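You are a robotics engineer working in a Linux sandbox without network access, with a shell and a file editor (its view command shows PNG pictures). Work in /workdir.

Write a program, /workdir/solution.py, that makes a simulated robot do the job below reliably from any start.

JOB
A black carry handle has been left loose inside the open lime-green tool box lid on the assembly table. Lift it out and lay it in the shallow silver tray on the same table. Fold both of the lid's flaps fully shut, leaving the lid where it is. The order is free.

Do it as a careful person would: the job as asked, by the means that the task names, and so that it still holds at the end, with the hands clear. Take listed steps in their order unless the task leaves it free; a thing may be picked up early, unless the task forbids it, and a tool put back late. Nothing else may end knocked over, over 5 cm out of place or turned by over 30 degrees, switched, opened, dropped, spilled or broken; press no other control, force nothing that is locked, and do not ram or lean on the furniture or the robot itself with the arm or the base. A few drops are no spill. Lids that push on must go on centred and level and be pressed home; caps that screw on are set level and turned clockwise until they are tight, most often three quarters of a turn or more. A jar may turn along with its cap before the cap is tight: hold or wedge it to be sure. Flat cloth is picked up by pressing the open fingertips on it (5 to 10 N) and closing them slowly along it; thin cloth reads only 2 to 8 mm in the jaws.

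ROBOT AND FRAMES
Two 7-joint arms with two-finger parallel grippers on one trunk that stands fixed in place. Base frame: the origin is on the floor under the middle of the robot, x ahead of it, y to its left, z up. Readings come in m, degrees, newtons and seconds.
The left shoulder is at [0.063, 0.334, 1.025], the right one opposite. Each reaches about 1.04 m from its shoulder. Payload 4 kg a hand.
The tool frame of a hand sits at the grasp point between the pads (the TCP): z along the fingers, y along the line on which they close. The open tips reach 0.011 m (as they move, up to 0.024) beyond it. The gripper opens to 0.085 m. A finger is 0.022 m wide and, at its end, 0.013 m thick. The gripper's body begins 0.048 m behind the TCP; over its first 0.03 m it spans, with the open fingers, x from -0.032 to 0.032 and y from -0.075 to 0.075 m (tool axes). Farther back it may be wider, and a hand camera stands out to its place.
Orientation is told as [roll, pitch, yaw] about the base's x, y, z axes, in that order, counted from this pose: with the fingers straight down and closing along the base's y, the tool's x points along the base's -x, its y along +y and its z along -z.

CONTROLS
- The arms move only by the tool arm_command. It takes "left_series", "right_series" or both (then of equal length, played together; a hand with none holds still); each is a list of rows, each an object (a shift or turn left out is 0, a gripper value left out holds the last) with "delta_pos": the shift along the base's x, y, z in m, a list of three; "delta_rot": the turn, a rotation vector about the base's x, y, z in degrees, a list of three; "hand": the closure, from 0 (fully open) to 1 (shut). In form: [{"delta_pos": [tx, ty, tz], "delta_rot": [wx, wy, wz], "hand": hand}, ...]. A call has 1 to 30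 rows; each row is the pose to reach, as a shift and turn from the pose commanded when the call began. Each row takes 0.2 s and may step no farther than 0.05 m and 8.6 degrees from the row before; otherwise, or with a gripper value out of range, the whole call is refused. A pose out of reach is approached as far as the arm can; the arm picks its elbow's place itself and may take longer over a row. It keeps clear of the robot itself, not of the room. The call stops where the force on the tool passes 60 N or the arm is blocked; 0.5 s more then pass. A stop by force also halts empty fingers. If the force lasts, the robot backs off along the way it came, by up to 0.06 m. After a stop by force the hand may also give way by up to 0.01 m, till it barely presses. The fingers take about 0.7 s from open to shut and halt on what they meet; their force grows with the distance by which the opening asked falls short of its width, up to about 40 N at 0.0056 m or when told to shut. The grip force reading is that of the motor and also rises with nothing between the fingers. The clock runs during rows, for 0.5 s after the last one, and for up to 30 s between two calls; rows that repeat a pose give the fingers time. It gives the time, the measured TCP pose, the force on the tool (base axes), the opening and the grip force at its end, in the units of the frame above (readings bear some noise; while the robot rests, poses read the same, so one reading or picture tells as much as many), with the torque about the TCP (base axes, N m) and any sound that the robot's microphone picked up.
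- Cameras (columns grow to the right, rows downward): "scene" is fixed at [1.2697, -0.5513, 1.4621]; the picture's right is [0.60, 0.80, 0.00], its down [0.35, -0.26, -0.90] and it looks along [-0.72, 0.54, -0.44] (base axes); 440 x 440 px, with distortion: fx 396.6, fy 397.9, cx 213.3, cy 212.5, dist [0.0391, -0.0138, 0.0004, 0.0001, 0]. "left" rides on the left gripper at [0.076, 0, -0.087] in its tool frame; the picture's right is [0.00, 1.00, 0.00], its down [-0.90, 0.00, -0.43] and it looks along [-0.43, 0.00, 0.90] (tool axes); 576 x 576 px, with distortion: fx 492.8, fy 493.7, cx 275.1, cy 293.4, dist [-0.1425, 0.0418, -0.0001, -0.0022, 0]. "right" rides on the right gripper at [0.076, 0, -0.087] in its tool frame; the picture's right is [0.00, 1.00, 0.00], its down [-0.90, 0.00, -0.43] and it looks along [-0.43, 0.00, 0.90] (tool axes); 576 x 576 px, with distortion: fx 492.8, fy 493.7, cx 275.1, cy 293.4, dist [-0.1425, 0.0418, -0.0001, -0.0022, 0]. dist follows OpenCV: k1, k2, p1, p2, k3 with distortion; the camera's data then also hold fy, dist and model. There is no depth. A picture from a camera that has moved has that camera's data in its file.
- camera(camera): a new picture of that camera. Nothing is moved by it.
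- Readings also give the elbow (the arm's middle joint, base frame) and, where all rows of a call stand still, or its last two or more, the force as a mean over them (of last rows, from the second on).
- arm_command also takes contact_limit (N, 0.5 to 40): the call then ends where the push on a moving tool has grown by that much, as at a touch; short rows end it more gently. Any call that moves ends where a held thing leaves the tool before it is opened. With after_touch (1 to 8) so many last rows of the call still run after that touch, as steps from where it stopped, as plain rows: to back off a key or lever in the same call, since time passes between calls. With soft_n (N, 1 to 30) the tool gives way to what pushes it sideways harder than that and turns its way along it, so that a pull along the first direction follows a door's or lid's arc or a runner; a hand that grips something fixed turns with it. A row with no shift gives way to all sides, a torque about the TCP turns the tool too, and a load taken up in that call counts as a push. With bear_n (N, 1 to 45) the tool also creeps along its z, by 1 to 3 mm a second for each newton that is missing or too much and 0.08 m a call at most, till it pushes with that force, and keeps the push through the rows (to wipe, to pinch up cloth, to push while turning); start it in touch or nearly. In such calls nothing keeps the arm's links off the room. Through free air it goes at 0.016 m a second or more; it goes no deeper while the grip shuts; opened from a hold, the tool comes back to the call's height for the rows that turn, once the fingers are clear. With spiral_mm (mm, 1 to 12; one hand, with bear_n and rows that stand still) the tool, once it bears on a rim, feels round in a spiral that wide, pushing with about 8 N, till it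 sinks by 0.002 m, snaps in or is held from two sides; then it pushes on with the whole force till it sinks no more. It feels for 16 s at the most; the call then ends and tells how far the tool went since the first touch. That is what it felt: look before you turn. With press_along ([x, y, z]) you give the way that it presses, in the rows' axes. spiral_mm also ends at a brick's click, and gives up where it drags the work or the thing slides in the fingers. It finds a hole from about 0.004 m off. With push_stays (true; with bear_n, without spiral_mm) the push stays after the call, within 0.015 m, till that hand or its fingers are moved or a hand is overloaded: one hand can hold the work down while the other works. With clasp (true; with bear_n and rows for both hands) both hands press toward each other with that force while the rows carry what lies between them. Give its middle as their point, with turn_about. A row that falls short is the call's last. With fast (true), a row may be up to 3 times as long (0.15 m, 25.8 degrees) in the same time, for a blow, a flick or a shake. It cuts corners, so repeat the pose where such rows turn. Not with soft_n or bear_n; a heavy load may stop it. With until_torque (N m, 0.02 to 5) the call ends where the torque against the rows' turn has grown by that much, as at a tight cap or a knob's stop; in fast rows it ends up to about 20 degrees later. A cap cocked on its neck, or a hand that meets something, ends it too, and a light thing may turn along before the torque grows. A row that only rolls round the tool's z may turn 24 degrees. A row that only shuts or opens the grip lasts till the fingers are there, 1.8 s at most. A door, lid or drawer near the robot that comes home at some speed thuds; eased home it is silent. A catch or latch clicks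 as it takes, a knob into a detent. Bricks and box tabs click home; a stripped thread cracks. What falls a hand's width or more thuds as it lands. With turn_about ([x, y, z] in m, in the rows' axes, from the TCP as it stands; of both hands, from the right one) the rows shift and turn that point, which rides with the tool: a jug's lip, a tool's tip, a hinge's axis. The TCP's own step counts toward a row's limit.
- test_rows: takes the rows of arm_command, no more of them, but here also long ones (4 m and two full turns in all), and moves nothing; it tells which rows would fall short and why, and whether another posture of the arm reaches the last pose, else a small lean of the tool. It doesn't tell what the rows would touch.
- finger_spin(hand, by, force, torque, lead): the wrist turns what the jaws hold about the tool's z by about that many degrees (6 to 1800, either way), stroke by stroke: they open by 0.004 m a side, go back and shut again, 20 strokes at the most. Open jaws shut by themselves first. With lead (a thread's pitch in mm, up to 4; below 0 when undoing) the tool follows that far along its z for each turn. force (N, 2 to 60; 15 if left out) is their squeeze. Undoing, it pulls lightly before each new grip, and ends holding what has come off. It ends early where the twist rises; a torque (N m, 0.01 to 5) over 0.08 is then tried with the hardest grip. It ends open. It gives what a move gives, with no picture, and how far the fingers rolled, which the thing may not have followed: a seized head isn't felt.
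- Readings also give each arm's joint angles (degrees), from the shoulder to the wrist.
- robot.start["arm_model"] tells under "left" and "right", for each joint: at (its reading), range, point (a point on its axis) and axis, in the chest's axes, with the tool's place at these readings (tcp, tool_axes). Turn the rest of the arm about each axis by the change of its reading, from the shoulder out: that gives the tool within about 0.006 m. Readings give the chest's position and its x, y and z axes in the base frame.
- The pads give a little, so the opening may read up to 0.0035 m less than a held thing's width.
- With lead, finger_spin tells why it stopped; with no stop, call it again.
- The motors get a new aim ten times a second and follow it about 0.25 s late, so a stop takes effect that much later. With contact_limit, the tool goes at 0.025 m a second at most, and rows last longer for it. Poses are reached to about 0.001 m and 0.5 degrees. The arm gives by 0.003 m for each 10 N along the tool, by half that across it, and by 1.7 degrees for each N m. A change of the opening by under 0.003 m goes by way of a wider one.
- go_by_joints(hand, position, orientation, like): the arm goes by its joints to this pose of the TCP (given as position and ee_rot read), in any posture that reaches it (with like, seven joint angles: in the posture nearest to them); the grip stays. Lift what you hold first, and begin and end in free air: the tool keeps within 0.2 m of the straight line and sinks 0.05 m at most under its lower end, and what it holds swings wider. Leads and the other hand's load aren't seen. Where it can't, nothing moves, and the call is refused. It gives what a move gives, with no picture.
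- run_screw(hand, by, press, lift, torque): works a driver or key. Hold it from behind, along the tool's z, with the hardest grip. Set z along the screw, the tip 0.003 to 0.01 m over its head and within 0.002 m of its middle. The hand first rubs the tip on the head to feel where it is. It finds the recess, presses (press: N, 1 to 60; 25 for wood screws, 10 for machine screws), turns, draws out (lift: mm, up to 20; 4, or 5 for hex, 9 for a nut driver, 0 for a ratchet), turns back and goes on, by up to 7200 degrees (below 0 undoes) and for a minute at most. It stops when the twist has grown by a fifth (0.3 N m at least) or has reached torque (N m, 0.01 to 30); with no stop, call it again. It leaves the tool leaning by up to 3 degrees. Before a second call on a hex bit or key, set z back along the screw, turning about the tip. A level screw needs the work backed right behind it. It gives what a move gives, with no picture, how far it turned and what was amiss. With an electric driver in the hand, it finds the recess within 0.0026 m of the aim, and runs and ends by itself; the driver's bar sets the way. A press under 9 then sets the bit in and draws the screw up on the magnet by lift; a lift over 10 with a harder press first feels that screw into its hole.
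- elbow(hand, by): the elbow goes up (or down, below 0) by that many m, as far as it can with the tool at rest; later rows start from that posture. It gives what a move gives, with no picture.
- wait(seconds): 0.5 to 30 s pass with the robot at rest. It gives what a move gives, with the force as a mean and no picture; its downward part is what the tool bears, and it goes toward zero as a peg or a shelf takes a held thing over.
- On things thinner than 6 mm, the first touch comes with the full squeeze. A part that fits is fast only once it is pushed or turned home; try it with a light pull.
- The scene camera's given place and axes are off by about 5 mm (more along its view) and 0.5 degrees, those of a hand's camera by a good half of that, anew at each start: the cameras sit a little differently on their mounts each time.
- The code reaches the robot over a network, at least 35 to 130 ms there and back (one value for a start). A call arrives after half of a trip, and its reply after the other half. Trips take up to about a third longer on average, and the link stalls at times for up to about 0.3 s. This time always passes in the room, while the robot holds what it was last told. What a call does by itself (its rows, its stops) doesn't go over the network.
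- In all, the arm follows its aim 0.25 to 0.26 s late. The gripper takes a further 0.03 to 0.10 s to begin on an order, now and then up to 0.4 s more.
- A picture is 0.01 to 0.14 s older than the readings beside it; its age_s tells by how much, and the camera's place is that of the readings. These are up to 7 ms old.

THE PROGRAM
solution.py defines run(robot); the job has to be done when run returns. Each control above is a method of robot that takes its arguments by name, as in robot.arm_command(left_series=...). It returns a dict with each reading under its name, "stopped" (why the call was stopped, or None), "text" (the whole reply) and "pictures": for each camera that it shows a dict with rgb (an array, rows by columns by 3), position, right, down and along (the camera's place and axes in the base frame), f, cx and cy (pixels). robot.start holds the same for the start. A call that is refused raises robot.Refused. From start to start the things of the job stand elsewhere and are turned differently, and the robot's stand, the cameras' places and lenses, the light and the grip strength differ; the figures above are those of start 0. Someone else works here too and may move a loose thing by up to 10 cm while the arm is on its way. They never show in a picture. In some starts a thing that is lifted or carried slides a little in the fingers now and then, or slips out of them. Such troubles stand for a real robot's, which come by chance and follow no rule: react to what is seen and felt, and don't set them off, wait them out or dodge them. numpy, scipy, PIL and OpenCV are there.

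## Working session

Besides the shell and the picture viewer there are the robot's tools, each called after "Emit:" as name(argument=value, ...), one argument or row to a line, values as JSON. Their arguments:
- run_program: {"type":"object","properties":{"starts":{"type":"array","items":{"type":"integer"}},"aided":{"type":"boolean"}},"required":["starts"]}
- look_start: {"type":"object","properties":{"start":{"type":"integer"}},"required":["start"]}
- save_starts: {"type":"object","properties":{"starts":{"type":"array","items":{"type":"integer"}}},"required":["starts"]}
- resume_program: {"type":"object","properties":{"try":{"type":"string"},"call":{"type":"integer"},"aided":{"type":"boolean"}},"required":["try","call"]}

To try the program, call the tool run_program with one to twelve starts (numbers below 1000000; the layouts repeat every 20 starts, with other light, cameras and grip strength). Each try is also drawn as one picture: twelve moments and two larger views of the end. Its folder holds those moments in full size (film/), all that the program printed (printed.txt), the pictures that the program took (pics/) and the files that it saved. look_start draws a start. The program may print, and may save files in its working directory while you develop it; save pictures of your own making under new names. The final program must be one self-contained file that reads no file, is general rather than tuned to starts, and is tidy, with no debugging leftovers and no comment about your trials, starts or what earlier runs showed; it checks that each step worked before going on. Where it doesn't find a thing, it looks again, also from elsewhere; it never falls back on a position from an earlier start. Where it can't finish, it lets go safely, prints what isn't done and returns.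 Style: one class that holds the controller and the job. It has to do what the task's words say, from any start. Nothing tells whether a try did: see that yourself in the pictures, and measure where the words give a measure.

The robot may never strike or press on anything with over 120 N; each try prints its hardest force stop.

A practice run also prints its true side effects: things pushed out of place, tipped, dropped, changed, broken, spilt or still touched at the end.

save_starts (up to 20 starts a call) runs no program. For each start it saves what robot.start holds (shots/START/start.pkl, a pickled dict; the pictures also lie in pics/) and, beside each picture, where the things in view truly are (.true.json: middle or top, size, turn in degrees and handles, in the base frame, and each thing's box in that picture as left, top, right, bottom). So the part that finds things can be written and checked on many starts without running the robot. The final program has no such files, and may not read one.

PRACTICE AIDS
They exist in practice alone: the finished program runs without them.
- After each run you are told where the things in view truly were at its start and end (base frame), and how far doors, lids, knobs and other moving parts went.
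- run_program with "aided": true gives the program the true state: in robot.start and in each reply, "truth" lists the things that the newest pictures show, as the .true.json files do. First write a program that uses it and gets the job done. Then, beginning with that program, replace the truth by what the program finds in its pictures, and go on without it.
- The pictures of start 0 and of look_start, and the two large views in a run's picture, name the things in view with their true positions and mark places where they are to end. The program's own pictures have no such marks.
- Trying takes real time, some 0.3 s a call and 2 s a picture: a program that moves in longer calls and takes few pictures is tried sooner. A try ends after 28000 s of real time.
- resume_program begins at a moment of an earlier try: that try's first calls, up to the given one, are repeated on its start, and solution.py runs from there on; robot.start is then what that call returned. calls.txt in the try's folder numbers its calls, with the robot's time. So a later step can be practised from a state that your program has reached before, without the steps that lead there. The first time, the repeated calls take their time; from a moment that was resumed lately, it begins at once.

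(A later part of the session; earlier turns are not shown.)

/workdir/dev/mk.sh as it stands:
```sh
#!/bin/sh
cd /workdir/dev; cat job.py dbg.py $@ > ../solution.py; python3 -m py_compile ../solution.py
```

```bash
cd /workdir/dev; time python3 t43.py "range(40)" "(-0.33,0.0,0.2,0.95)" 60 10; ./mk.sh
```

```text
-0.141 0.310 0.864 [-90, -19] g=4 ov=0.018 x=-0.00 k15 8s
-0.105 0.583 0.864 [-90, 45] g=6 ov=0.018 x=0.03 k36 10s
-0.063 0.586 0.864 [-90, -26] g=7 ov=0.014 x=-0.03 k5 6s
-0.042 0.608 0.864 [-90, 48] g=5 ov=0.017 x=0.03 k4 6s
-0.277 0.618 0.864 [-90, -16] g=4 ov=0.017 x=0.00 k17 8s
-0.151 0.648 0.864 [-90, 35] g=5 ov=0.017 x=0.03 k25 8s
-0.308 0.705 0.864 [-90, -3] g=5 ov=0.017 x=0.03 k31 9s
-0.211 0.727 0.864 [-90, 43] g=3 ov=0.020 x=-0.00 k14 8s
-0.228 0.739 0.864 [-90, 5] g=4 ov=0.018 x=-0.00 k19 6s
-0.261 0.821 0.864 [-90, -42] g=3 ov=0.017 x=0.00 k10 7s
-0.094 0.887 0.864 [-90, 50] g=8 ov=0.020 x=-0.03 k9 10s
-0.158 0.923 0.864 [-90, 49] g=10 ov=0.015 x=-0.04 n=0(11s) k34 19s
-0.188 0.269 0.871 [0, 11] g=0 ov=0.031 x=-0.00 k30 6s
-0.099 0.366 0.871 [0, -38] g=4 ov=0.028 x=0.03 k21 5s
-0.222 0.474 1.051 [0, 11] g=0 ov=0.031 x=0.00 k32 6s
-0.163 0.589 0.871 [0, -28] g=5 ov=0.029 x=-0.03 k29 5s
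-0.017 0.666 0.871 [0, -16] g=0 ov=0.031 x=0.00 k11 3s
-0.252 0.801 0.871 [0, 10] g=1 ov=0.033 x=-0.00 k3 19s
-0.270 0.845 0.871 [0, -24] g=4 ov=0.027 x=0.03 k27 5s
-0.112 0.252 0.871 [180, 24] g=15 ov=0.022 x=-0.08 n=7(5s) | tow -0.177 0.276 0.871 [180, 24] g=11 ov=0.019 x=0.08 n=0(8s) k37 34s
-0.188 0.271 0.871 [180, -18] g=12 ov=0.019 x=0.08 n=0(8s) k16 17s
-0.173 0.292 0.871 [180, -22] g=8 ov=0.011 x=-0.00 k18 9s
-0.118 0.296 0.871 [180, -46] g=11 ov=0.059 x=-0.08 n=0(8s) k23 18s
-0.152 0.302 0.871 [180, -23] g=9 ov=0.022 x=0.08 k39 12s
-0.147 0.332 0.871 [180, 1] g=8 ov=0.011 x=0.00 k26 9s
-0.217 0.477 1.051 [180, -15] g=8 ov=0.011 x=0.00 k6 9s
-0.034 0.782 0.871 [180, -33] g=8 ov=0.011 x=-0.00 k7 5s
-0.034 0.844 0.871 [180, -60] g=9 ov=0.022 x=0.08 k12 5s
-0.062 0.885 0.871 [180, 28] g=9 ov=0.022 x=-0.08 k0 6s
-0.178 0.291 0.864 [90, 3] g=4 ov=0.018 x=-0.00 k20 10s
-0.245 0.339 0.864 [90, 38] g=8 ov=0.014 x=-0.00 k8 11s
-0.152 0.447 1.044 [90, -24] g=5 ov=0.018 x=-0.03 k1 6s
-0.313 0.447 1.044 [90, 54] g=3 ov=0.017 x=-0.00 k28 11s
-0.195 0.588 0.864 [90, -46] g=6 ov=0.018 x=-0.03 k13 8s
-0.196 0.631 0.864 [90, 1] g=4 ov=0.018 x=0.00 k24 8s
-0.248 0.740 0.864 [90, 16] g=3 ov=0.017 x=0.00 k38 8s
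-0.231 0.811 0.864 [90, -49] g=9 ov=0.011 x=0.03 k2 15s
-0.142 0.881 0.864 [90, -29] g=9 ov=0.012 x=-0.00 k33 6s
-0.179 0.901 0.864 [90, 54] g=6 ov=0.020 x=-0.00 k35 7s
-0.178 0.941 0.864 [90, 40] g=13 ov=0.013 x=-0.01 n=0(9s) k22 16s
real	3m18.222s
user	6m5.085s
sys	0m13.523s
```

Emit:
run_program(
  starts=[3,12,16,115,116,117,118,119],
  aided=true,
)

```text
start 3: the program ran to its end; ended at 382 s after 138 calls; force stops 0; side effects: none; picture: runs/044_start3/film.png
truly, at the start (base frame, m): carry handle middle [0.69, -0.255, 0.97], turned -90.0 degrees; left flap of lid number one middle [0.753, -0.205, 1.03], turned to 91.0 degrees (shut 0.0, open 98.0); right flap of lid number one middle [0.753, -0.453, 1.03], turned to 88.0 degrees (shut 0.0, open 98.0); left closing rod middle [0.598, -0.168, 0.981], turned to -0.0 degrees (shut 0.0, open 80.0); right press ram middle [0.728, 0.164, 0.948], slid to 0.0 (shut 0.0, open 0.05)
truly, at the end (base frame, m): carry handle middle [0.786, 0.515, 0.868], turned 52.0 degrees; weighing tray top [0.796, 0.527, 0.854], turned 142.0 degrees; left flap of lid number one middle [0.753, -0.251, 0.986], turned to -0.0 degrees (shut 0.0, open 98.0); right flap of lid number one middle [0.753, -0.41, 0.986], turned to -0.0 degrees (shut 0.0, open 98.0); left closing rod middle [0.598, -0.168, 0.981], turned to -0.0 degrees (shut 0.0, open 80.0); right closing rod middle [0.598, -0.493, 0.981], turned to -0.0 degrees (shut 0.0, open 80.0); tool box lid number one middle [0.752, -0.329, 0.967], turned -90.0 degrees
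truly, parts that move: left flap of lid number one turns from 0 (shut) to 98 (open) degrees: 91 at the start, -0 to 91 on the way, -0 at the end; right flap of lid number one turns from 0 (shut) to 98 (open) degrees: 88 at the start, -0 to 88 on the way, -0 at the end; left closing rod turns from 0 (shut) to 80 (open) degrees: -0 at the start, -0 to -0 on the way, -0 at the end; right press ram slides from 0 (shut) to 50 (open) mm: 0 at the start, 0 to 0 on the way, 0 at the end; right closing rod turns from 0 (shut) to 80 (open) degrees: -0 at the start, -0 to -0 on the way, -0 at the end; left press ram slides from 0 (shut) to 50 (open) mm: 0 at the start, 0 to 0 on the way, 0 at the end
Done.

start 12: the program ran to its end; ended at 247 s after 98 calls; force stops 0; side effects: none; picture: runs/044_start12/film.png
truly, at the start (base frame, m): carry handle middle [0.64, -0.255, 0.97], turned -90.0 degrees; weighing tray top [0.385, 0.428, 0.854], turned -18.0 degrees; left flap of lid number one middle [0.703, -0.205, 1.03], turned to 91.0 degrees (shut 0.0, open 98.0); right flap of lid number one middle [0.703, -0.453, 1.03], turned to 88.0 degrees (shut 0.0, open 98.0); left closing rod middle [0.548, -0.168, 0.981], turned to -0.0 degrees (shut 0.0, open 80.0); right closing rod middle [0.548, -0.493, 0.981], turned to -0.0 degrees (shut 0.0, open 80.0); tool box lid number one middle [0.702, -0.329, 0.967], turned -90.0 degrees; right press ram middle [0.678, 0.164, 0.948], slid to 0.0 (shut 0.0, open 0.05)
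truly, at the end (base frame, m): carry handle middle [0.384, 0.428, 0.875], turned -108.0 degrees; weighing tray top [0.385, 0.428, 0.854], turned -18.0 degrees; left flap of lid number one middle [0.704, -0.25, 0.986], turned to -0.0 degrees (shut 0.0, open 98.0); right flap of lid number one middle [0.704, -0.409, 0.986], turned to -0.0 degrees (shut 0.0, open 98.0); left closing rod middle [0.548, -0.168, 0.981], turned to -0.0 degrees (shut 0.0, open 80.0); right closing rod middle [0.548, -0.493, 0.981], turned to -0.0 degrees (shut 0.0, open 80.0); tool box lid number one middle [0.702, -0.329, 0.967], turned -90.0 degrees; weighing tray middle [0.385, 0.428, 0.858], turned -18.0 degrees
truly, parts that move: left flap of lid number one turns from 0 (shut) to 98 (open) degrees: 91 at the start, -0 to 91 on the way, -0 at the end; right flap of lid number one turns from 0 (shut) to 98 (open) degrees: 88 at the start, -0 to 88 on the way, -0 at the end; left closing rod turns from 0 (shut) to 80 (open) degrees: -0 at the start, -0 to -0 on the way, -0 at the end; right closing rod turns from 0 (shut) to 80 (open) degrees: -0 at the start, -0 to -0 on the way, -0 at the end; right press ram slides from 0 (shut) to 50 (open) mm: 0 at the start, 0 to 0 on the way, 0 at the end; left press ram slides from 0 (shut) to 50 (open) mm: 0 at the start, 0 to 0 on the way, 0 at the end
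Done.

start 16: the program ran to its end; ended at 303 s after 116 calls; force stops 0; side effects: none; picture: runs/044_start16/film.png
truly, at the start (base frame, m): carry handle middle [0.64, -0.255, 0.97], turned -90.0 degrees; left flap of lid number one middle [0.703, -0.205, 1.03], turned to 91.0 degrees (shut 0.0, open 98.0); right flap of lid number one middle [0.703, -0.453, 1.03], turned to 88.0 degrees (shut 0.0, open 98.0); left closing rod middle [0.548, -0.168, 0.981], turned to -0.0 degrees (shut 0.0, open 80.0); right press ram middle [0.678, 0.164, 0.948], slid to 0.0 (shut 0.0, open 0.05); right closing rod middle [0.548, -0.493, 0.981], turned to -0.0 degrees (shut 0.0, open 80.0); tool box lid number one middle [0.702, -0.329, 0.967], turned -90.0 degrees
truly, at the end (base frame, m): carry handle middle [0.671, 0.549, 0.875], turned -97.0 degrees; weighing tray top [0.67, 0.557, 0.854], turned 172.0 degrees; left flap of lid number one middle [0.703, -0.25, 0.986], turned to -0.0 degrees (shut 0.0, open 98.0); right flap of lid number one middle [0.703, -0.409, 0.986], turned to -0.0 degrees (shut 0.0, open 98.0); left closing rod middle [0.548, -0.168, 0.981], turned to -0.0 degrees (shut 0.0, open 80.0); right closing rod middle [0.548, -0.493, 0.981], turned to -0.0 degrees (shut 0.0, open 80.0); tool box lid number one middle [0.702, -0.329, 0.967], turned -90.0 degrees
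truly, parts that move: left flap of lid number one turns from 0 (shut) to 98 (open) degrees: 91 at the start, -0 to 91 on the way, -0 at the end; right flap of lid number one turns from 0 (shut) to 98 (open) degrees: 88 at the start, -0 to 88.1 on the way, -0 at the end; left closing rod turns from 0 (shut) to 80 (open) degrees: -0 at the start, -0 to -0 on the way, -0 at the end; right press ram slides from 0 (shut) to 50 (open) mm: 0 at the start, 0 to 0 on the way, 0 at the end; right closing rod turns from 0 (shut) to 80 (open) degrees: -0 at the start, -0 to -0 on the way, -0 at the end; left press ram slides from 0 (shut) to 50 (open) mm: 0 at the start, 0 to 0 on the way, 0 at the end
Done.

start 115: the program ran to its end; ended at 249 s after 99 calls; force stops 0; side effects: none; picture: runs/044_start115/film.png
truly, at the start (base frame, m): carry handle middle [0.627, -0.205, 0.97], turned -90.0 degrees; weighing tray top [0.649, 0.496, 0.854], turned -73.0 degrees; left flap of lid number one middle [0.692, -0.155, 1.03], turned to 91.1 degrees (shut 0.0, open 98.0); right flap of lid number one middle [0.692, -0.403, 1.03], turned to 88.0 degrees (shut 0.0, open 98.0); left closing rod middle [0.548, -0.118, 0.981], turned to -0.0 degrees (shut 0.0, open 80.0); right closing rod middle [0.548, -0.443, 0.981], turned to -0.0 degrees (shut 0.0, open 80.0); right press ram middle [0.678, 0.214, 0.948], slid to 0.0 (shut 0.0, open 0.05); tool box lid number one middle [0.691, -0.279, 0.967], turned -90.0 degrees
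truly, at the end (base frame, m): carry handle middle [0.649, 0.498, 0.875], turned -163.0 degrees; weighing tray top [0.649, 0.496, 0.854], turned -73.0 degrees; left flap of lid number one middle [0.692, -0.201, 0.986], turned to -0.0 degrees (shut 0.0, open 98.0); right flap of lid number one middle [0.692, -0.36, 0.986], turned to -0.0 degrees (shut 0.0, open 98.0); right closing rod middle [0.548, -0.443, 0.981], turned to -0.0 degrees (shut 0.0, open 80.0); left closing rod middle [0.548, -0.118, 0.981], turned to -0.0 degrees (shut 0.0, open 80.0); tool box lid number one middle [0.691, -0.28, 0.967], turned -90.0 degrees; right press ram middle [0.678, 0.214, 0.948], slid to 0.0 (shut 0.0, open 0.05)
truly, parts that move: left flap of lid number one turns from 0 (shut) to 98 (open) degrees: 91.1 at the start, -0 to 91.1 on the way, -0 at the end; right flap of lid number one turns from 0 (shut) to 98 (open) degrees: 88 at the start, -0 to 88 on the way, -0 at the end; left closing rod turns from 0 (shut) to 80 (open) degrees: -0 at the start, -0 to -0 on the way, -0 at the end; right closing rod turns from 0 (shut) to 80 (open) degrees: -0 at the start, -0 to -0 on the way, -0 at the end; right press ram slides from 0 (shut) to 50 (open) mm: 0 at the start, 0 to 0 on the way, 0 at the end; left press ram slides from 0 (shut) to 50 (open) mm: 0 at the start, 0 to 0 on the way, 0 at the end
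Done.

start 116: the program ran to its end; ended at 371 s after 120 calls; force stops 0; side effects: handle was dropped, not set down; picture: runs/044_start116/film.png
truly, at the start (base frame, m): carry handle middle [0.64, -0.255, 0.97], turned -90.0 degrees; left flap of lid number one middle [0.703, -0.205, 1.03], turned to 91.0 degrees (shut 0.0, open 98.0); right flap of lid number one middle [0.703, -0.453, 1.03], turned to 88.0 degrees (shut 0.0, open 98.0); left closing rod middle [0.548, -0.168, 0.981], turned to -0.0 degrees (shut 0.0, open 80.0); right closing rod middle [0.548, -0.493, 0.981], turned to -0.0 degrees (shut 0.0, open 80.0); right press ram middle [0.678, 0.164, 0.948], slid to 0.0 (shut 0.0, open 0.05); tool box lid number one middle [0.702, -0.329, 0.967], turned -90.0 degrees
truly, at the end (base frame, m): carry handle middle [0.554, 0.121, 0.864], turned 111.0 degrees; left flap of lid number one middle [0.704, -0.25, 0.986], turned to -0.0 degrees (shut 0.0, open 98.0); right flap of lid number one middle [0.704, -0.409, 0.986], turned to -0.0 degrees (shut 0.0, open 98.0); left closing rod middle [0.548, -0.168, 0.981], turned to -0.0 degrees (shut 0.0, open 80.0); right closing rod middle [0.548, -0.493, 0.981], turned to -0.0 degrees (shut 0.0, open 80.0); tool box lid number one middle [0.702, -0.329, 0.967], turned -90.0 degrees
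truly, parts that move: left flap of lid number one turns from 0 (shut) to 98 (open) degrees: 91 at the start, -0 to 91 on the way, -0 at the end; right flap of lid number one turns from 0 (shut) to 98 (open) degrees: 88 at the start, -0 to 88.1 on the way, -0 at the end; left closing rod turns from 0 (shut) to 80 (open) degrees: -0 at the start, -0 to -0 on the way, -0 at the end; right closing rod turns from 0 (shut) to 80 (open) degrees: -0 at the start, -0 to -0 on the way, -0 at the end; right press ram slides from 0 (shut) to 50 (open) mm: 0 at the start, 0 to 0 on the way, 0 at the end; left press ram slides from 0 (shut) to 50 (open) mm: 0 at the start, 0 to 0 on the way, 0 at the end
Stopped: there is no room to grip the handle.
Not done: the handle is not in the tray.

start 117: the program ran to its end; ended at 610 s after 225 calls; force stops 0; side effects: none; picture: runs/044_start117/film.png
truly, at the start (base frame, m): carry handle middle [0.64, -0.205, 0.97], turned -90.0 degrees; weighing tray top [0.74, 0.417, 0.854], turned 0.0 degrees; left flap of lid number one middle [0.703, -0.155, 1.03], turned to 91.0 degrees (shut 0.0, open 98.0); right flap of lid number one middle [0.703, -0.403, 1.03], turned to 88.0 degrees (shut 0.0, open 98.0); left closing rod middle [0.548, -0.118, 0.981], turned to -0.0 degrees (shut 0.0, open 80.0); right closing rod middle [0.548, -0.443, 0.981], turned to -0.0 degrees (shut 0.0, open 80.0); right press ram middle [0.678, 0.214, 0.948], slid to 0.0 (shut 0.0, open 0.05); tool box lid number one middle [0.702, -0.279, 0.967], turned -90.0 degrees
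truly, at the end (base frame, m): carry handle middle [0.741, 0.418, 0.875], turned 90.0 degrees; weighing tray top [0.74, 0.417, 0.854], turned 0.0 degrees; left flap of lid number one middle [0.694, -0.201, 0.986], turned to -0.0 degrees (shut 0.0, open 98.0); right flap of lid number one middle [0.696, -0.361, 0.986], turned to -0.0 degrees (shut 0.0, open 98.0); right closing rod middle [0.548, -0.443, 0.981], turned to -0.0 degrees (shut 0.0, open 80.0); left closing rod middle [0.548, -0.118, 0.981], turned to -0.0 degrees (shut 0.0, open 80.0); tool box lid number one middle [0.694, -0.28, 0.967], turned -89.0 degrees; right press ram middle [0.678, 0.214, 0.948], slid to 0.0 (shut 0.0, open 0.05)
truly, parts that move: left flap of lid number one turns from 0 (shut) to 98 (open) degrees: 91 at the start, -0 to 91.5 on the way, -0 at the end; right flap of lid number one turns from 0 (shut) to 98 (open) degrees: 88 at the start, -0 to 88 on the way, -0 at the end; left closing rod turns from 0 (shut) to 80 (open) degrees: -0 at the start, -0 to -0 on the way, -0 at the end; right closing rod turns from 0 (shut) to 80 (open) degrees: -0 at the start, -0 to -0 on the way, -0 at the end; right press ram slides from 0 (shut) to 50 (open) mm: 0 at the start, 0 to 0 on the way, 0 at the end; left press ram slides from 0 (shut) to 50 (open) mm: 0 at the start, 0 to 0 on the way, 0 at the end
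Done.

start 118: the program ran to its end; ended at 255 s after 100 calls; force stops 0; side effects: none; picture: runs/044_start118/film.png
truly, at the start (base frame, m): carry handle middle [0.69, -0.205, 0.97], turned -90.0 degrees; weighing tray top [0.771, 0.363, 0.854], turned 20.0 degrees; left flap of lid number one middle [0.753, -0.155, 1.03], turned to 91.0 degrees (shut 0.0, open 98.0); right flap of lid number one middle [0.753, -0.403, 1.03], turned to 88.0 degrees (shut 0.0, open 98.0); left closing rod middle [0.598, -0.118, 0.981], turned to -0.0 degrees (shut 0.0, open 80.0); right closing rod middle [0.598, -0.443, 0.981], turned to -0.0 degrees (shut 0.0, open 80.0)
truly, at the end (base frame, m): carry handle middle [0.772, 0.361, 0.875], turned -69.0 degrees; weighing tray top [0.771, 0.363, 0.854], turned 20.0 degrees; left flap of lid number one middle [0.753, -0.202, 0.986], turned to -0.0 degrees (shut 0.0, open 98.0); right flap of lid number one middle [0.753, -0.361, 0.986], turned to -0.0 degrees (shut 0.0, open 98.0); right closing rod middle [0.598, -0.443, 0.981], turned to -0.0 degrees (shut 0.0, open 80.0); left closing rod middle [0.598, -0.118, 0.981], turned to -0.0 degrees (shut 0.0, open 80.0); tool box lid number one middle [0.752, -0.28, 0.967], turned -90.0 degrees
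truly, parts that move: left flap of lid number one turns from 0 (shut) to 98 (open) degrees: 91 at the start, -0 to 91 on the way, -0 at the end; right flap of lid number one turns from 0 (shut) to 98 (open) degrees: 88 at the start, -0 to 88.1 on the way, -0 at the end; left closing rod turns from 0 (shut) to 80 (open) degrees: -0 at the start, -0 to -0 on the way, -0 at the end; right closing rod turns from 0 (shut) to 80 (open) degrees: -0 at the start, -0 to -0 on the way, -0 at the end; left press ram slides from 0 (shut) to 50 (open) mm: 0 at the start, 0 to 0 on the way, 0 at the end; right press ram slides from 0 (shut) to 50 (open) mm: 0 at the start, 0 to 0 on the way, 0 at the end
Done.

start 119: the program ran to its end; ended at 322 s after 136 calls; force stops 0; side effects: none; picture: runs/044_start119/film.png
truly, at the start (base frame, m): carry handle middle [0.59, -0.205, 0.97], turned -90.0 degrees; weighing tray top [0.593, 0.341, 0.854], turned -164.0 degrees; left flap of lid number one middle [0.653, -0.155, 1.03], turned to 91.0 degrees (shut 0.0, open 98.0); right flap of lid number one middle [0.653, -0.403, 1.03], turned to 88.0 degrees (shut 0.0, open 98.0); left closing rod middle [0.498, -0.117, 0.981], turned to -0.0 degrees (shut 0.0, open 80.0); right closing rod middle [0.498, -0.443, 0.981], turned to -0.0 degrees (shut 0.0, open 80.0); tool box lid number one middle [0.652, -0.279, 0.967], turned -90.0 degrees; right press ram middle [0.628, 0.214, 0.948], slid to 0.0 (shut 0.0, open 0.05)
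truly, at the end (base frame, m): carry handle middle [0.597, 0.332, 0.875], turned -74.0 degrees; weighing tray top [0.593, 0.341, 0.854], turned -164.0 degrees; left flap of lid number one middle [0.653, -0.201, 0.986], turned to -0.0 degrees (shut 0.0, open 98.0); right flap of lid number one middle [0.653, -0.36, 0.986], turned to -0.0 degrees (shut 0.0, open 98.0); right closing rod middle [0.498, -0.443, 0.981], turned to -0.0 degrees (shut 0.0, open 80.0); left closing rod middle [0.498, -0.117, 0.981], turned to -0.0 degrees (shut 0.0, open 80.0); tool box lid number one middle [0.652, -0.279, 0.967], turned -90.0 degrees; right press ram middle [0.628, 0.214, 0.948], slid to 0.0 (shut 0.0, open 0.05); weighing tray middle [0.593, 0.341, 0.858], turned -164.0 degrees
truly, parts that move: left flap of lid number one turns from 0 (shut) to 98 (open) degrees: 91 at the start, -0 to 95.7 on the way, -0 at the end; right flap of lid number one turns from 0 (shut) to 98 (open) degrees: 88 at the start, -0 to 88 on the way, -0 at the end; left closing rod turns from 0 (shut) to 80 (open) degrees: -0 at the start, -0 to -0 on the way, -0 at the end; right closing rod turns from 0 (shut) to 80 (open) degrees: -0 at the start, -0 to -0 on the way, -0 at the end; right press ram slides from 0 (shut) to 50 (open) mm: 0 at the start, 0 to 0 on the way, 0 at the end; left press ram slides from 0 (shut) to 50 (open) mm: 0 at the start, 0 to 0 on the way, 0 at the end
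Done.
```

```bash
cd /workdir; for s in 116 117 119 3; do echo == $s; ./lg 044 $s; done
```

```text
== 116
#11 v3 find_lid [ 0.7036 -0.3296] 0.18 (90.768,88.416) TRUE [ 0.702 -0.33 ] 91.0 88.0
#16 v5 find_tray P[-0.0301,0.8873,0.854,0.0,0.0,172.8] TRUE [-0.0308,0.8867,0.858] yaw 172.0 tilt 0
#21 v7 find_handle -> P[-0.0631,0.0752,0.9731,1.4,-0.2,-0.3] q=0.61 TRUE [-0.0633,0.0748,0.97] yaw -90.0 tilt 0
#21 v7 plan_transfer -> {hand=right grasp=T[-0.063,0.07,0.995,0,0,20] o=0.038 w=0.029 grip_cost=5.315 place=T[-0.16,0.306,0.893,0,0,19] to_tray=False cost=20.315} 
   #33 t=79.8 right stop=F T[-0.159,0.305,0.896,0,0,18] F=[0.9,-0.3,0.6]
#35 v9 deliver -> [0.543,-0.032,0.87] 
#38 v10 find_tray P[-0.0299,0.8877,0.854,0.0,0.0,172.8] TRUE [-0.0308,0.8867,0.858] yaw 172.0 tilt 0
#42 v12 find_handle -> P[-0.1588,0.3114,0.871,-0.2,0.0,0.4] q=0.75 TRUE [-0.1586,0.3111,0.871] yaw -89.0 tilt 0
#42 v12 plan_transfer -> {hand=left grasp=T[-0.159,0.31,0.89,0,0,16] o=0.052 w=0.028 grip_cost=2.344 place=T[-0.033,0.865,0.896,-6,-4,31] to_tray=True cost=15.394}  [12s]
   #51 t=136.0 left stop=the held thing left th ['heard: thud'] T[-0.214,0.313,1.188,0,-21,16] F=[0.7,1.2,1.1]
#51 v14 travel(left,T[-0.033,0.865,0.926,-6,-4,31]) -> False 
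#51 v14 deliver -> [0.495,-0.015,0.87] 
#54 v15 find_tray P[-0.0302,0.8879,0.854,0.0,0.0,172.8] TRUE [-0.0308,0.8867,0.858] yaw 172.0 tilt 0
#58 v17 find_handle -> P[-0.1476,0.4509,0.8634,90.0,-0.1,20.5] q=0.72 TRUE [-0.1481,0.4511,0.864] yaw 111.0 tilt 94
#58 v17 plan_transfer  [11s]
better_places n=3 best=13.5 [11s]
#58 v17 tow -> False 
#58 v17 drag -> False 
#58 v17 tow -> False 
#58 v17 drag -> False 
#58 v17 shift_clear -> False  [21s]
#64 v19 find_lid [ 0.7034 -0.3294] 0.05 (90.703,88.135) TRUE [ 0.702 -0.33 ] 91.0 88.0
   #70 t=219.8 right stop=None ['heard: thud'] T[-0.005,0.03,1.014,0,-12,33] F=[0.9,0.0,1.1]
#80 v21 find_lid [ 0.7028 -0.3279] 0.07 (0.000,88.762) TRUE [ 0.702 -0.329] -0.0 88.1
   #90 t=272.6 right stop=F T[-0.037,-0.049,1.016,0,-10,0] F=[0.2,0.2,0.6]
#94 v22 find_tray P[-0.0303,0.8875,0.854,0.0,0.0,172.8] TRUE [-0.0308,0.8867,0.858] yaw 172.0 tilt 0
#98 v24 find_handle -> P[-0.148,0.4512,0.8636,90.0,0.2,20.5] q=0.75 TRUE [-0.1481,0.4511,0.864] yaw 111.0 tilt 94
#98 v24 plan_transfer  [11s]
better_places n=3 best=13.5 [11s]
#98 v24 drag -> False 
#98 v24 tow -> False 
#98 v24 drag -> False 
#98 v24 tow -> False 
#98 v24 shift_clear -> False  [21s]
#104 v26 find_lid [ 0.7025 -0.329 ] 0.32 (0.000,0.000) TRUE [ 0.702 -0.33 ] -0.0 -0.0
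#113 v28 find_lid [ 0.7011 -0.3282] 0.14 (0.000,0.000) TRUE [ 0.702 -0.33 ] -0.0 -0.0
   #116 t=363.8 right stop=F T[-0.036,-0.049,1.015,0,-10,0] F=[-0.1,-0.5,1.3]
end t=371.1 calls=120 undone=['handle'] cpu=136
== 117
#11 v3 find_lid [ 0.6997 -0.2797] -0.04 (90.542,87.902) TRUE [ 0.702 -0.28 ] 91.0 88.0
#16 v5 find_tray P[0.0397,0.6974,0.854,0.0,0.0,0.0] TRUE [0.0399,0.6967,0.858] yaw 0.0 tilt 0
#21 v7 find_handle -> P[-0.0608,0.0746,0.9701,0.1,0,-0.0] q=0.78 TRUE [-0.0597,0.0747,0.97] yaw -90.0 tilt 0
#21 v7 plan_transfer -> {hand=right grasp=T[-0.061,0.07,0.992,0,0,20] o=0.038 w=0.029 grip_cost=6.207 place=T[-0.16,0.306,0.892,0,0,20] to_tray=False cost=21.217} 
#24 v8 confirm_handle q=0.10 TRUE [-0.0487,0.1037,0.97] yaw -89.0 tilt 0
#24 v8 pick -> False 
#29 v10 find_lid [ 0.7002 -0.28  ] 0.02 (90.701,87.809) TRUE [ 0.702 -0.28 ] 91.0 88.0
#33 v12 find_handle -> P[-0.05,0.1036,0.97,0.1,0,1.1] q=0.79 TRUE [-0.0487,0.1037,0.97] yaw -89.0 tilt 0
#33 v12 plan_transfer 
better_places n=5 best=5.5
#33 v12 tow -> False 
   #39 t=97.3 right stop=F T[-0.05,0.096,1.017,-89,0,15] F=[0.1,0.2,2.1]
#41 v13 drag -> True 
#41 v13 shift_clear -> True 
#46 v15 find_lid [ 0.6994 -0.2799] -0.04 (90.448,87.928) TRUE [ 0.702 -0.28 ] 91.0 88.0
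#50 v17 find_handle -> P[-0.0668,0.1048,0.9704,0.2,0.0,0.5] q=0.81 TRUE [-0.0657,0.1047,0.97] yaw -89.0 tilt 0
#50 v17 plan_transfer 
better_places n=6 best=5.5
#50 v17 tow -> False 
   #56 t=148.8 right stop=F T[-0.066,0.096,1.016,-89,0,15] F=[-0.1,-0.1,0.2]
#58 v18 drag -> True 
#58 v18 shift_clear -> True 
#63 v20 find_lid [ 0.6996 -0.2796] 0.01 (90.460,88.062) TRUE [ 0.702 -0.28 ] 91.0 88.0
#67 v22 find_handle -> P[-0.0603,0.1049,0.9701,0.1,0.1,0.4] q=0.82 TRUE [-0.0587,0.1047,0.97] yaw -90.0 tilt 0
#67 v22 plan_transfer 
better_places n=6 best=5.7
   #73 t=196.4 right stop=F T[-0.061,0.096,1.017,-90,0,15] F=[-0.7,0.0,0.9]
#75 v23 drag -> True 
#75 v23 shift_clear -> True 
#80 v25 find_lid [ 0.6998 -0.2796] 0.06 (90.333,88.080) TRUE [ 0.702 -0.28 ] 91.0 88.0
#84 v27 find_handle -> P[-0.0772,0.104,0.9704,0.2,0.0,0.5] q=0.79 TRUE [-0.0757,0.1037,0.97] yaw -90.0 tilt 0
#84 v27 plan_transfer 
better_places n=5 best=5.4
   #90 t=243.2 right stop=F T[-0.077,0.095,1.017,-89,0,15] F=[0.7,-0.4,0.7]
#92 v28 drag -> True 
#92 v28 shift_clear -> True 
#97 v30 find_lid [ 0.7  -0.28] -0.04 (90.712,87.660) TRUE [ 0.702 -0.28 ] 91.0 88.0
#101 v32 find_handle -> P[-0.0725,0.1063,0.9704,0.2,0,-0.7] q=0.79 TRUE [-0.0707,0.1057,0.97] yaw -91.0 tilt 0
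#101 v32 plan_transfer 
better_places n=6 best=5.5
#101 v32 tow -> False 
   #107 t=292.1 right stop=F T[-0.073,0.099,1.017,-91,0,15] F=[0.4,-0.9,0.2]
#109 v33 drag -> True 
#109 v33 shift_clear -> True 
#114 v35 find_lid [ 0.6998 -0.2801] -0.10 (90.798,87.543) TRUE [ 0.702 -0.28 ] 91.0 88.0
#118 v37 find_handle -> P[-0.0609,0.0972,0.9703,0.2,0,-0.6] q=0.83 TRUE [-0.0597,0.0967,0.97] yaw -91.0 tilt 0
#118 v37 plan_transfer 
better_places n=11 best=5.3
#118 v37 tow -> False 
   #124 t=341.9 right stop=F T[-0.061,0.094,1.016,-91,0,10] F=[0.9,-0.4,0.1]
#126 v38 drag -> True 
#126 v38 shift_clear -> True 
#131 v40 find_lid [ 0.7    -0.2799] -0.03 (90.639,87.723) TRUE [ 0.702 -0.28 ] 91.1 87.9
#135 v42 find_handle -> P[-0.0607,0.0705,0.9702,0,0.1,-0.7] q=0.80 TRUE [-0.0597,0.0707,0.97] yaw -91.0 tilt 0
#135 v42 plan_transfer -> {hand=right grasp=T[-0.061,0.068,0.99,-1,0,12] o=0.037 w=0.028 grip_cost=4.954 place=T[-0.16,0.307,0.891,0,0,12] to_tray=False cost=20.007} 
   #143 t=388.7 right stop=the held thing left th [] T[-0.118,0.034,1.158,0,0,12] F=[0.0,0.5,0.4]
#143 v42 travel(right,T[-0.16,0.307,0.936,0,0,12]) -> False 
#143 v42 deliver -> [0.582,-0.243,0.969] 
#148 v44 find_lid [ 0.6997 -0.2801] 0.07 (90.736,87.622) TRUE [ 0.702 -0.28 ] 91.1 87.9
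#152 v46 find_handle -> P[-0.0819,0.0963,0.97,-179.9,-0.1,-0.1] q=0.71 TRUE [-0.0807,0.0966,0.97] yaw 90.0 tilt 180
#152 v46 plan_transfer -> {hand=right grasp=T[-0.004,0.092,0.994,-89,-4,18] o=0.050 w=0.026 grip_cost=11.395 place=T[-0.082,0.325,0.897,-89,-4,8] to_tray=False cost=28.407} 
better_places n=0 best=99.0
#152 v46 shift_clear -> False 
   #162 t=439.7 right stop=the held thing left th ['heard: thud'] T[-0.118,0.309,1.049,-89,-3,8] F=[-1.4,1.4,-2.0]
#162 v48 travel(right,T[-0.082,0.325,0.942,-89,-4,8]) -> False 
#162 v48 deliver -> [0.503,0.028,0.87] 
#165 v49 find_tray P[0.04,0.6975,0.854,0.0,0.0,0.0] TRUE [0.0399,0.6967,0.858] yaw 0.0 tilt 0
#169 v51 find_handle -> P[-0.1752,0.2664,0.8711,-179.9,0.0,173.5] q=0.75 TRUE [-0.1748,0.2656,0.871] yaw 83.0 tilt 180
#169 v51 plan_transfer -> {hand=left grasp=T[-0.179,0.267,0.882,-7,-8,-1] o=0.050 w=0.026 grip_cost=7.824 place=T[0.037,0.697,0.885,0,-8,0] to_tray=True cost=7.838} 
   #180 t=500.5 left stop=F T[0.036,0.698,0.895,0,-8,0] F=[0.5,0.1,0.4]
#182 v53 deliver -> [0.737,0.417,0.874] 
#185 v54 find_tray P[0.039,0.6967,0.854,0.0,0.0,-1.0] TRUE [0.0399,0.6967,0.858] yaw 0.0 tilt 0
#189 v56 find_handle -> P[0.0403,0.6982,0.875,-179.9,0.0,-0.1] q=0.71 TRUE [0.0409,0.6977,0.875] yaw 90.0 tilt 180
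#195 v58 find_lid [ 0.6924 -0.2797] 1.09 (90.897,87.495) TRUE [ 0.6935 -0.28  ] 91.5 87.5
   #201 t=552.1 right stop=None ['heard: thud'] T[-0.012,0.029,1.014,1,-11,33] F=[0.5,0.0,0.5]
   #205 t=562.5 right stop=F T[-0.042,0.052,1.015,1,-10,0] F=[0.5,-0.2,0.8]
#211 v60 find_lid [ 0.6921 -0.2794] 0.89 (0.000,87.571) TRUE [ 0.693 -0.28 ] -0.0 87.4
   #221 t=603.1 right stop=F T[-0.041,-0.053,1.015,1,-10,0] F=[0.1,-0.1,0.8]
end t=609.7 calls=225 undone=[] cpu=192
== 119
#11 v3 find_lid [ 0.6544 -0.2806] -0.08 (90.788,87.857) TRUE [ 0.652 -0.28 ] 91.0 88.0
#16 v5 find_tray P[-0.0598,0.6228,0.854,0.0,0.0,16.1] TRUE [-0.0622,0.6215,0.858] yaw -164.0 tilt 0
#21 v7 find_handle -> P[-0.0636,0.0752,0.97,0.0,0,0.2] q=0.81 TRUE [-0.0645,0.0755,0.97] yaw -90.0 tilt 0
#21 v7 plan_transfer -> {hand=right grasp=T[-0.064,0.071,0.991,0,0,20] o=0.038 w=0.029 grip_cost=6.507 place=T[-0.16,0.306,0.892,0,0,20] to_tray=False cost=21.524} 
#24 v8 confirm_handle q=0.01 TRUE [-0.0805,0.0495,0.97] yaw -90.0 tilt 0
#24 v8 pick -> False 
#29 v10 find_lid [ 0.6545 -0.2802] 0.01 (90.766,87.918) TRUE [ 0.652 -0.28 ] 91.0 88.0
#33 v12 find_handle -> P[-0.0793,0.0493,0.9701,-0.1,0,0.0] q=0.83 TRUE [-0.0805,0.0495,0.97] yaw -90.0 tilt 0
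#33 v12 plan_transfer -> {hand=left grasp=T[-0.124,0.051,1.009,0,-30,-4] o=0.051 w=0.027 grip_cost=16.913 place=T[-0.11,0.634,0.915,19,-33,-4] to_tray=True cost=20.484} 
better_places n=3 best=5.1
   #44 t=97.1 right stop=F T[-0.062,0.065,1.007,0,0,0] F=[0.1,0.0,0.7]
#46 v14 tow -> True 
#46 v14 shift_clear -> True 
#52 v16 find_lid [ 0.6547 -0.2802] -0.04 (95.994,87.868) TRUE [ 0.652 -0.28 ] 95.7 88.0
#56 v18 find_handle -> P[-0.0626,0.0658,0.9701,-0.1,0.1,0.1] q=0.81 TRUE [-0.0635,0.0655,0.97] yaw -90.0 tilt 0
#56 v18 plan_transfer -> {hand=right grasp=T[-0.062,0.067,0.989,0,8,4] o=0.036 w=0.027 grip_cost=4.913 place=T[-0.159,0.311,0.89,0,8,4] to_tray=False cost=19.913} 
   #69 t=152.1 right stop=F T[-0.159,0.31,0.89,0,8,4] F=[0.2,-0.4,0.3]
#71 v20 deliver -> [0.497,0.027,0.87] 
#74 v21 find_tray P[-0.0604,0.6218,0.854,0.0,0.0,16.1] TRUE [-0.0622,0.6215,0.858] yaw -164.0 tilt 0
#78 v23 find_handle -> P[-0.1606,0.3131,0.871,0,0,-0.0] q=0.77 TRUE [-0.1618,0.3124,0.871] yaw -90.0 tilt 0
#78 v23 plan_transfer -> {hand=left grasp=T[-0.161,0.314,0.888,0,0,-8] o=0.052 w=0.028 grip_cost=0.927 place=T[-0.061,0.625,0.893,15,-5,-17] to_tray=True cost=2.489} 
   #91 t=212.0 left stop=F T[-0.062,0.625,0.893,15,-5,-17] F=[1.2,0.3,-0.5]
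#93 v25 deliver -> [0.59,0.353,0.874] 
#96 v26 find_tray P[-0.0599,0.6221,0.854,0.0,0.0,16.1] TRUE [-0.0622,0.6215,0.858] yaw -164.0 tilt 0
#100 v28 find_handle -> P[-0.0569,0.6131,0.8751,0.0,0,15.7] q=0.75 TRUE [-0.0582,0.6125,0.875] yaw -74.0 tilt 0
#106 v30 find_lid [ 0.6549 -0.2803] 0.00 (96.108,87.823) TRUE [ 0.652 -0.28 ] 95.7 88.0
#122 v32 find_lid [ 0.6549 -0.2788] 0.03 (0.000,88.304) TRUE [ 0.652 -0.279] -0.0 88.0
   #132 t=315.0 right stop=F T[-0.034,-0.05,1.015,0,-10,0] F=[-0.3,0.5,0.3]
end t=321.5 calls=136 undone=[] cpu=92
== 3
#11 v3 find_lid [ 0.751  -0.3301] 0.04 (90.863,87.876) TRUE [ 0.752 -0.33 ] 91.0 88.0
#16 v5 find_tray P[0.0454,0.858,0.854,0.0,0.0,143.0] TRUE [0.0457,0.8571,0.858] yaw 142.0 tilt 0
#21 v7 find_handle -> P[-0.0611,0.0747,0.9699,0.0,0.0,-0.0] q=0.79 TRUE [-0.0609,0.0752,0.97] yaw -90.0 tilt 0
#21 v7 plan_transfer -> {hand=right grasp=T[-0.061,0.07,0.991,0,0,20] o=0.038 w=0.029 grip_cost=7.055 place=T[-0.16,0.306,0.892,0,0,20] to_tray=False cost=22.073} 
   #31 t=74.8 right stop=the held thing left th ['heard: thud'] T[-0.158,0.305,0.942,0,0,20] F=[0.5,-0.6,0.0]
#31 v9 travel(right,T[-0.16,0.306,0.937,0,0,20]) -> False 
#31 v9 deliver -> [0.593,-0.019,0.87] 
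#34 v10 find_tray P[0.0446,0.8582,0.854,0.0,0.0,142.0] TRUE [0.0457,0.8571,0.858] yaw 142.0 tilt 0
#38 v12 find_handle -> P[-0.172,0.3359,0.8634,-90.2,0,38.9] q=0.63 TRUE [-0.1707,0.3353,0.864] yaw 129.0 tilt 94
#38 v12 plan_transfer -> {hand=left grasp=T[-0.201,0.324,0.886,-142,7,9] o=0.043 w=0.019 grip_cost=7.381 place=T[0.056,0.824,0.891,-36,-14,18] to_tray=True cost=18.629}  [11s]
way_out 4
   #50 t=138.8 left stop=the held thing left th [] T[-0.205,0.314,0.941,-141,3,9] F=[-0.1,0.5,-0.9]
#50 v14 travel(left,T[0.056,0.824,0.91,-36,-14,18]) -> False 
#50 v14 deliver -> [0.576,-0.004,0.87] 
#55 v15 find_tray P[0.0455,0.8583,0.854,0.0,0.0,142.0] TRUE [0.0457,0.8571,0.858] yaw 142.0 tilt 0
#59 v17 find_handle -> P[-0.1737,0.3348,0.8634,-90.2,0,35.5] q=0.64 TRUE [-0.1727,0.3333,0.864] yaw 126.0 tilt 94
#59 v17 plan_transfer -> {hand=left grasp=T[-0.181,0.34,0.887,35,0,14] o=0.043 w=0.019 grip_cost=6.569 place=T[0.029,0.843,0.901,-30,-34,36] to_tray=True cost=16.604}  [10s]
   #70 t=195.8 left stop=the held thing left th [] T[-0.188,0.314,0.94,34,-2,14] F=[-1.0,-1.2,1.8]
#70 v19 travel(left,T[0.029,0.843,0.92,-30,-34,36]) -> False 
#70 v19 deliver -> [0.571,-0.022,0.87] 
#74 v20 find_tray P[0.0455,0.8573,0.854,0.0,0.0,142.0] TRUE [0.0457,0.8571,0.858] yaw 142.0 tilt 0
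#78 v22 find_handle -> P[-0.1812,0.3242,0.8634,-90.2,0.0,46.8] q=0.65 TRUE [-0.1807,0.3233,0.864] yaw 137.0 tilt 94
#78 v22 plan_transfer -> {hand=left grasp=T[-0.19,0.328,0.887,46,3,14] o=0.043 w=0.019 grip_cost=6.383 place=T[0.029,0.842,0.901,-30,-34,36] to_tray=True cost=16.419}  [10s]
   #93 t=269.8 left stop=F T[0.028,0.84,0.903,-31,-34,35] F=[0.4,0.3,0.8]
#95 v24 deliver -> [0.765,0.5,0.874] 
#98 v25 find_tray P[0.0445,0.8583,0.854,0.0,0.0,142.0] TRUE [0.0457,0.8571,0.858] yaw 142.0 tilt 0
#102 v27 find_handle -> P[0.0354,0.8459,0.8675,90.1,0.1,142.1] q=0.70 TRUE [0.0356,0.8451,0.868] yaw 52.0 tilt 94
#108 v29 find_lid [ 0.7514 -0.3302] -0.03 (90.892,87.696) TRUE [ 0.752 -0.33 ] 91.0 88.0
   #114 t=323.3 right stop=None ['heard: thud'] T[-0.004,0.03,1.015,0,-12,33] F=[-0.4,0.0,1.0]
#124 v31 find_lid [ 0.7518 -0.3282] 0.08 (0.001,88.411) TRUE [ 0.752 -0.329] -0.0 87.9
   #134 t=374.3 right stop=F T[-0.034,-0.05,1.015,0,-10,0] F=[0.0,0.5,0.0]
end t=381.5 calls=138 undone=[] cpu=107
```

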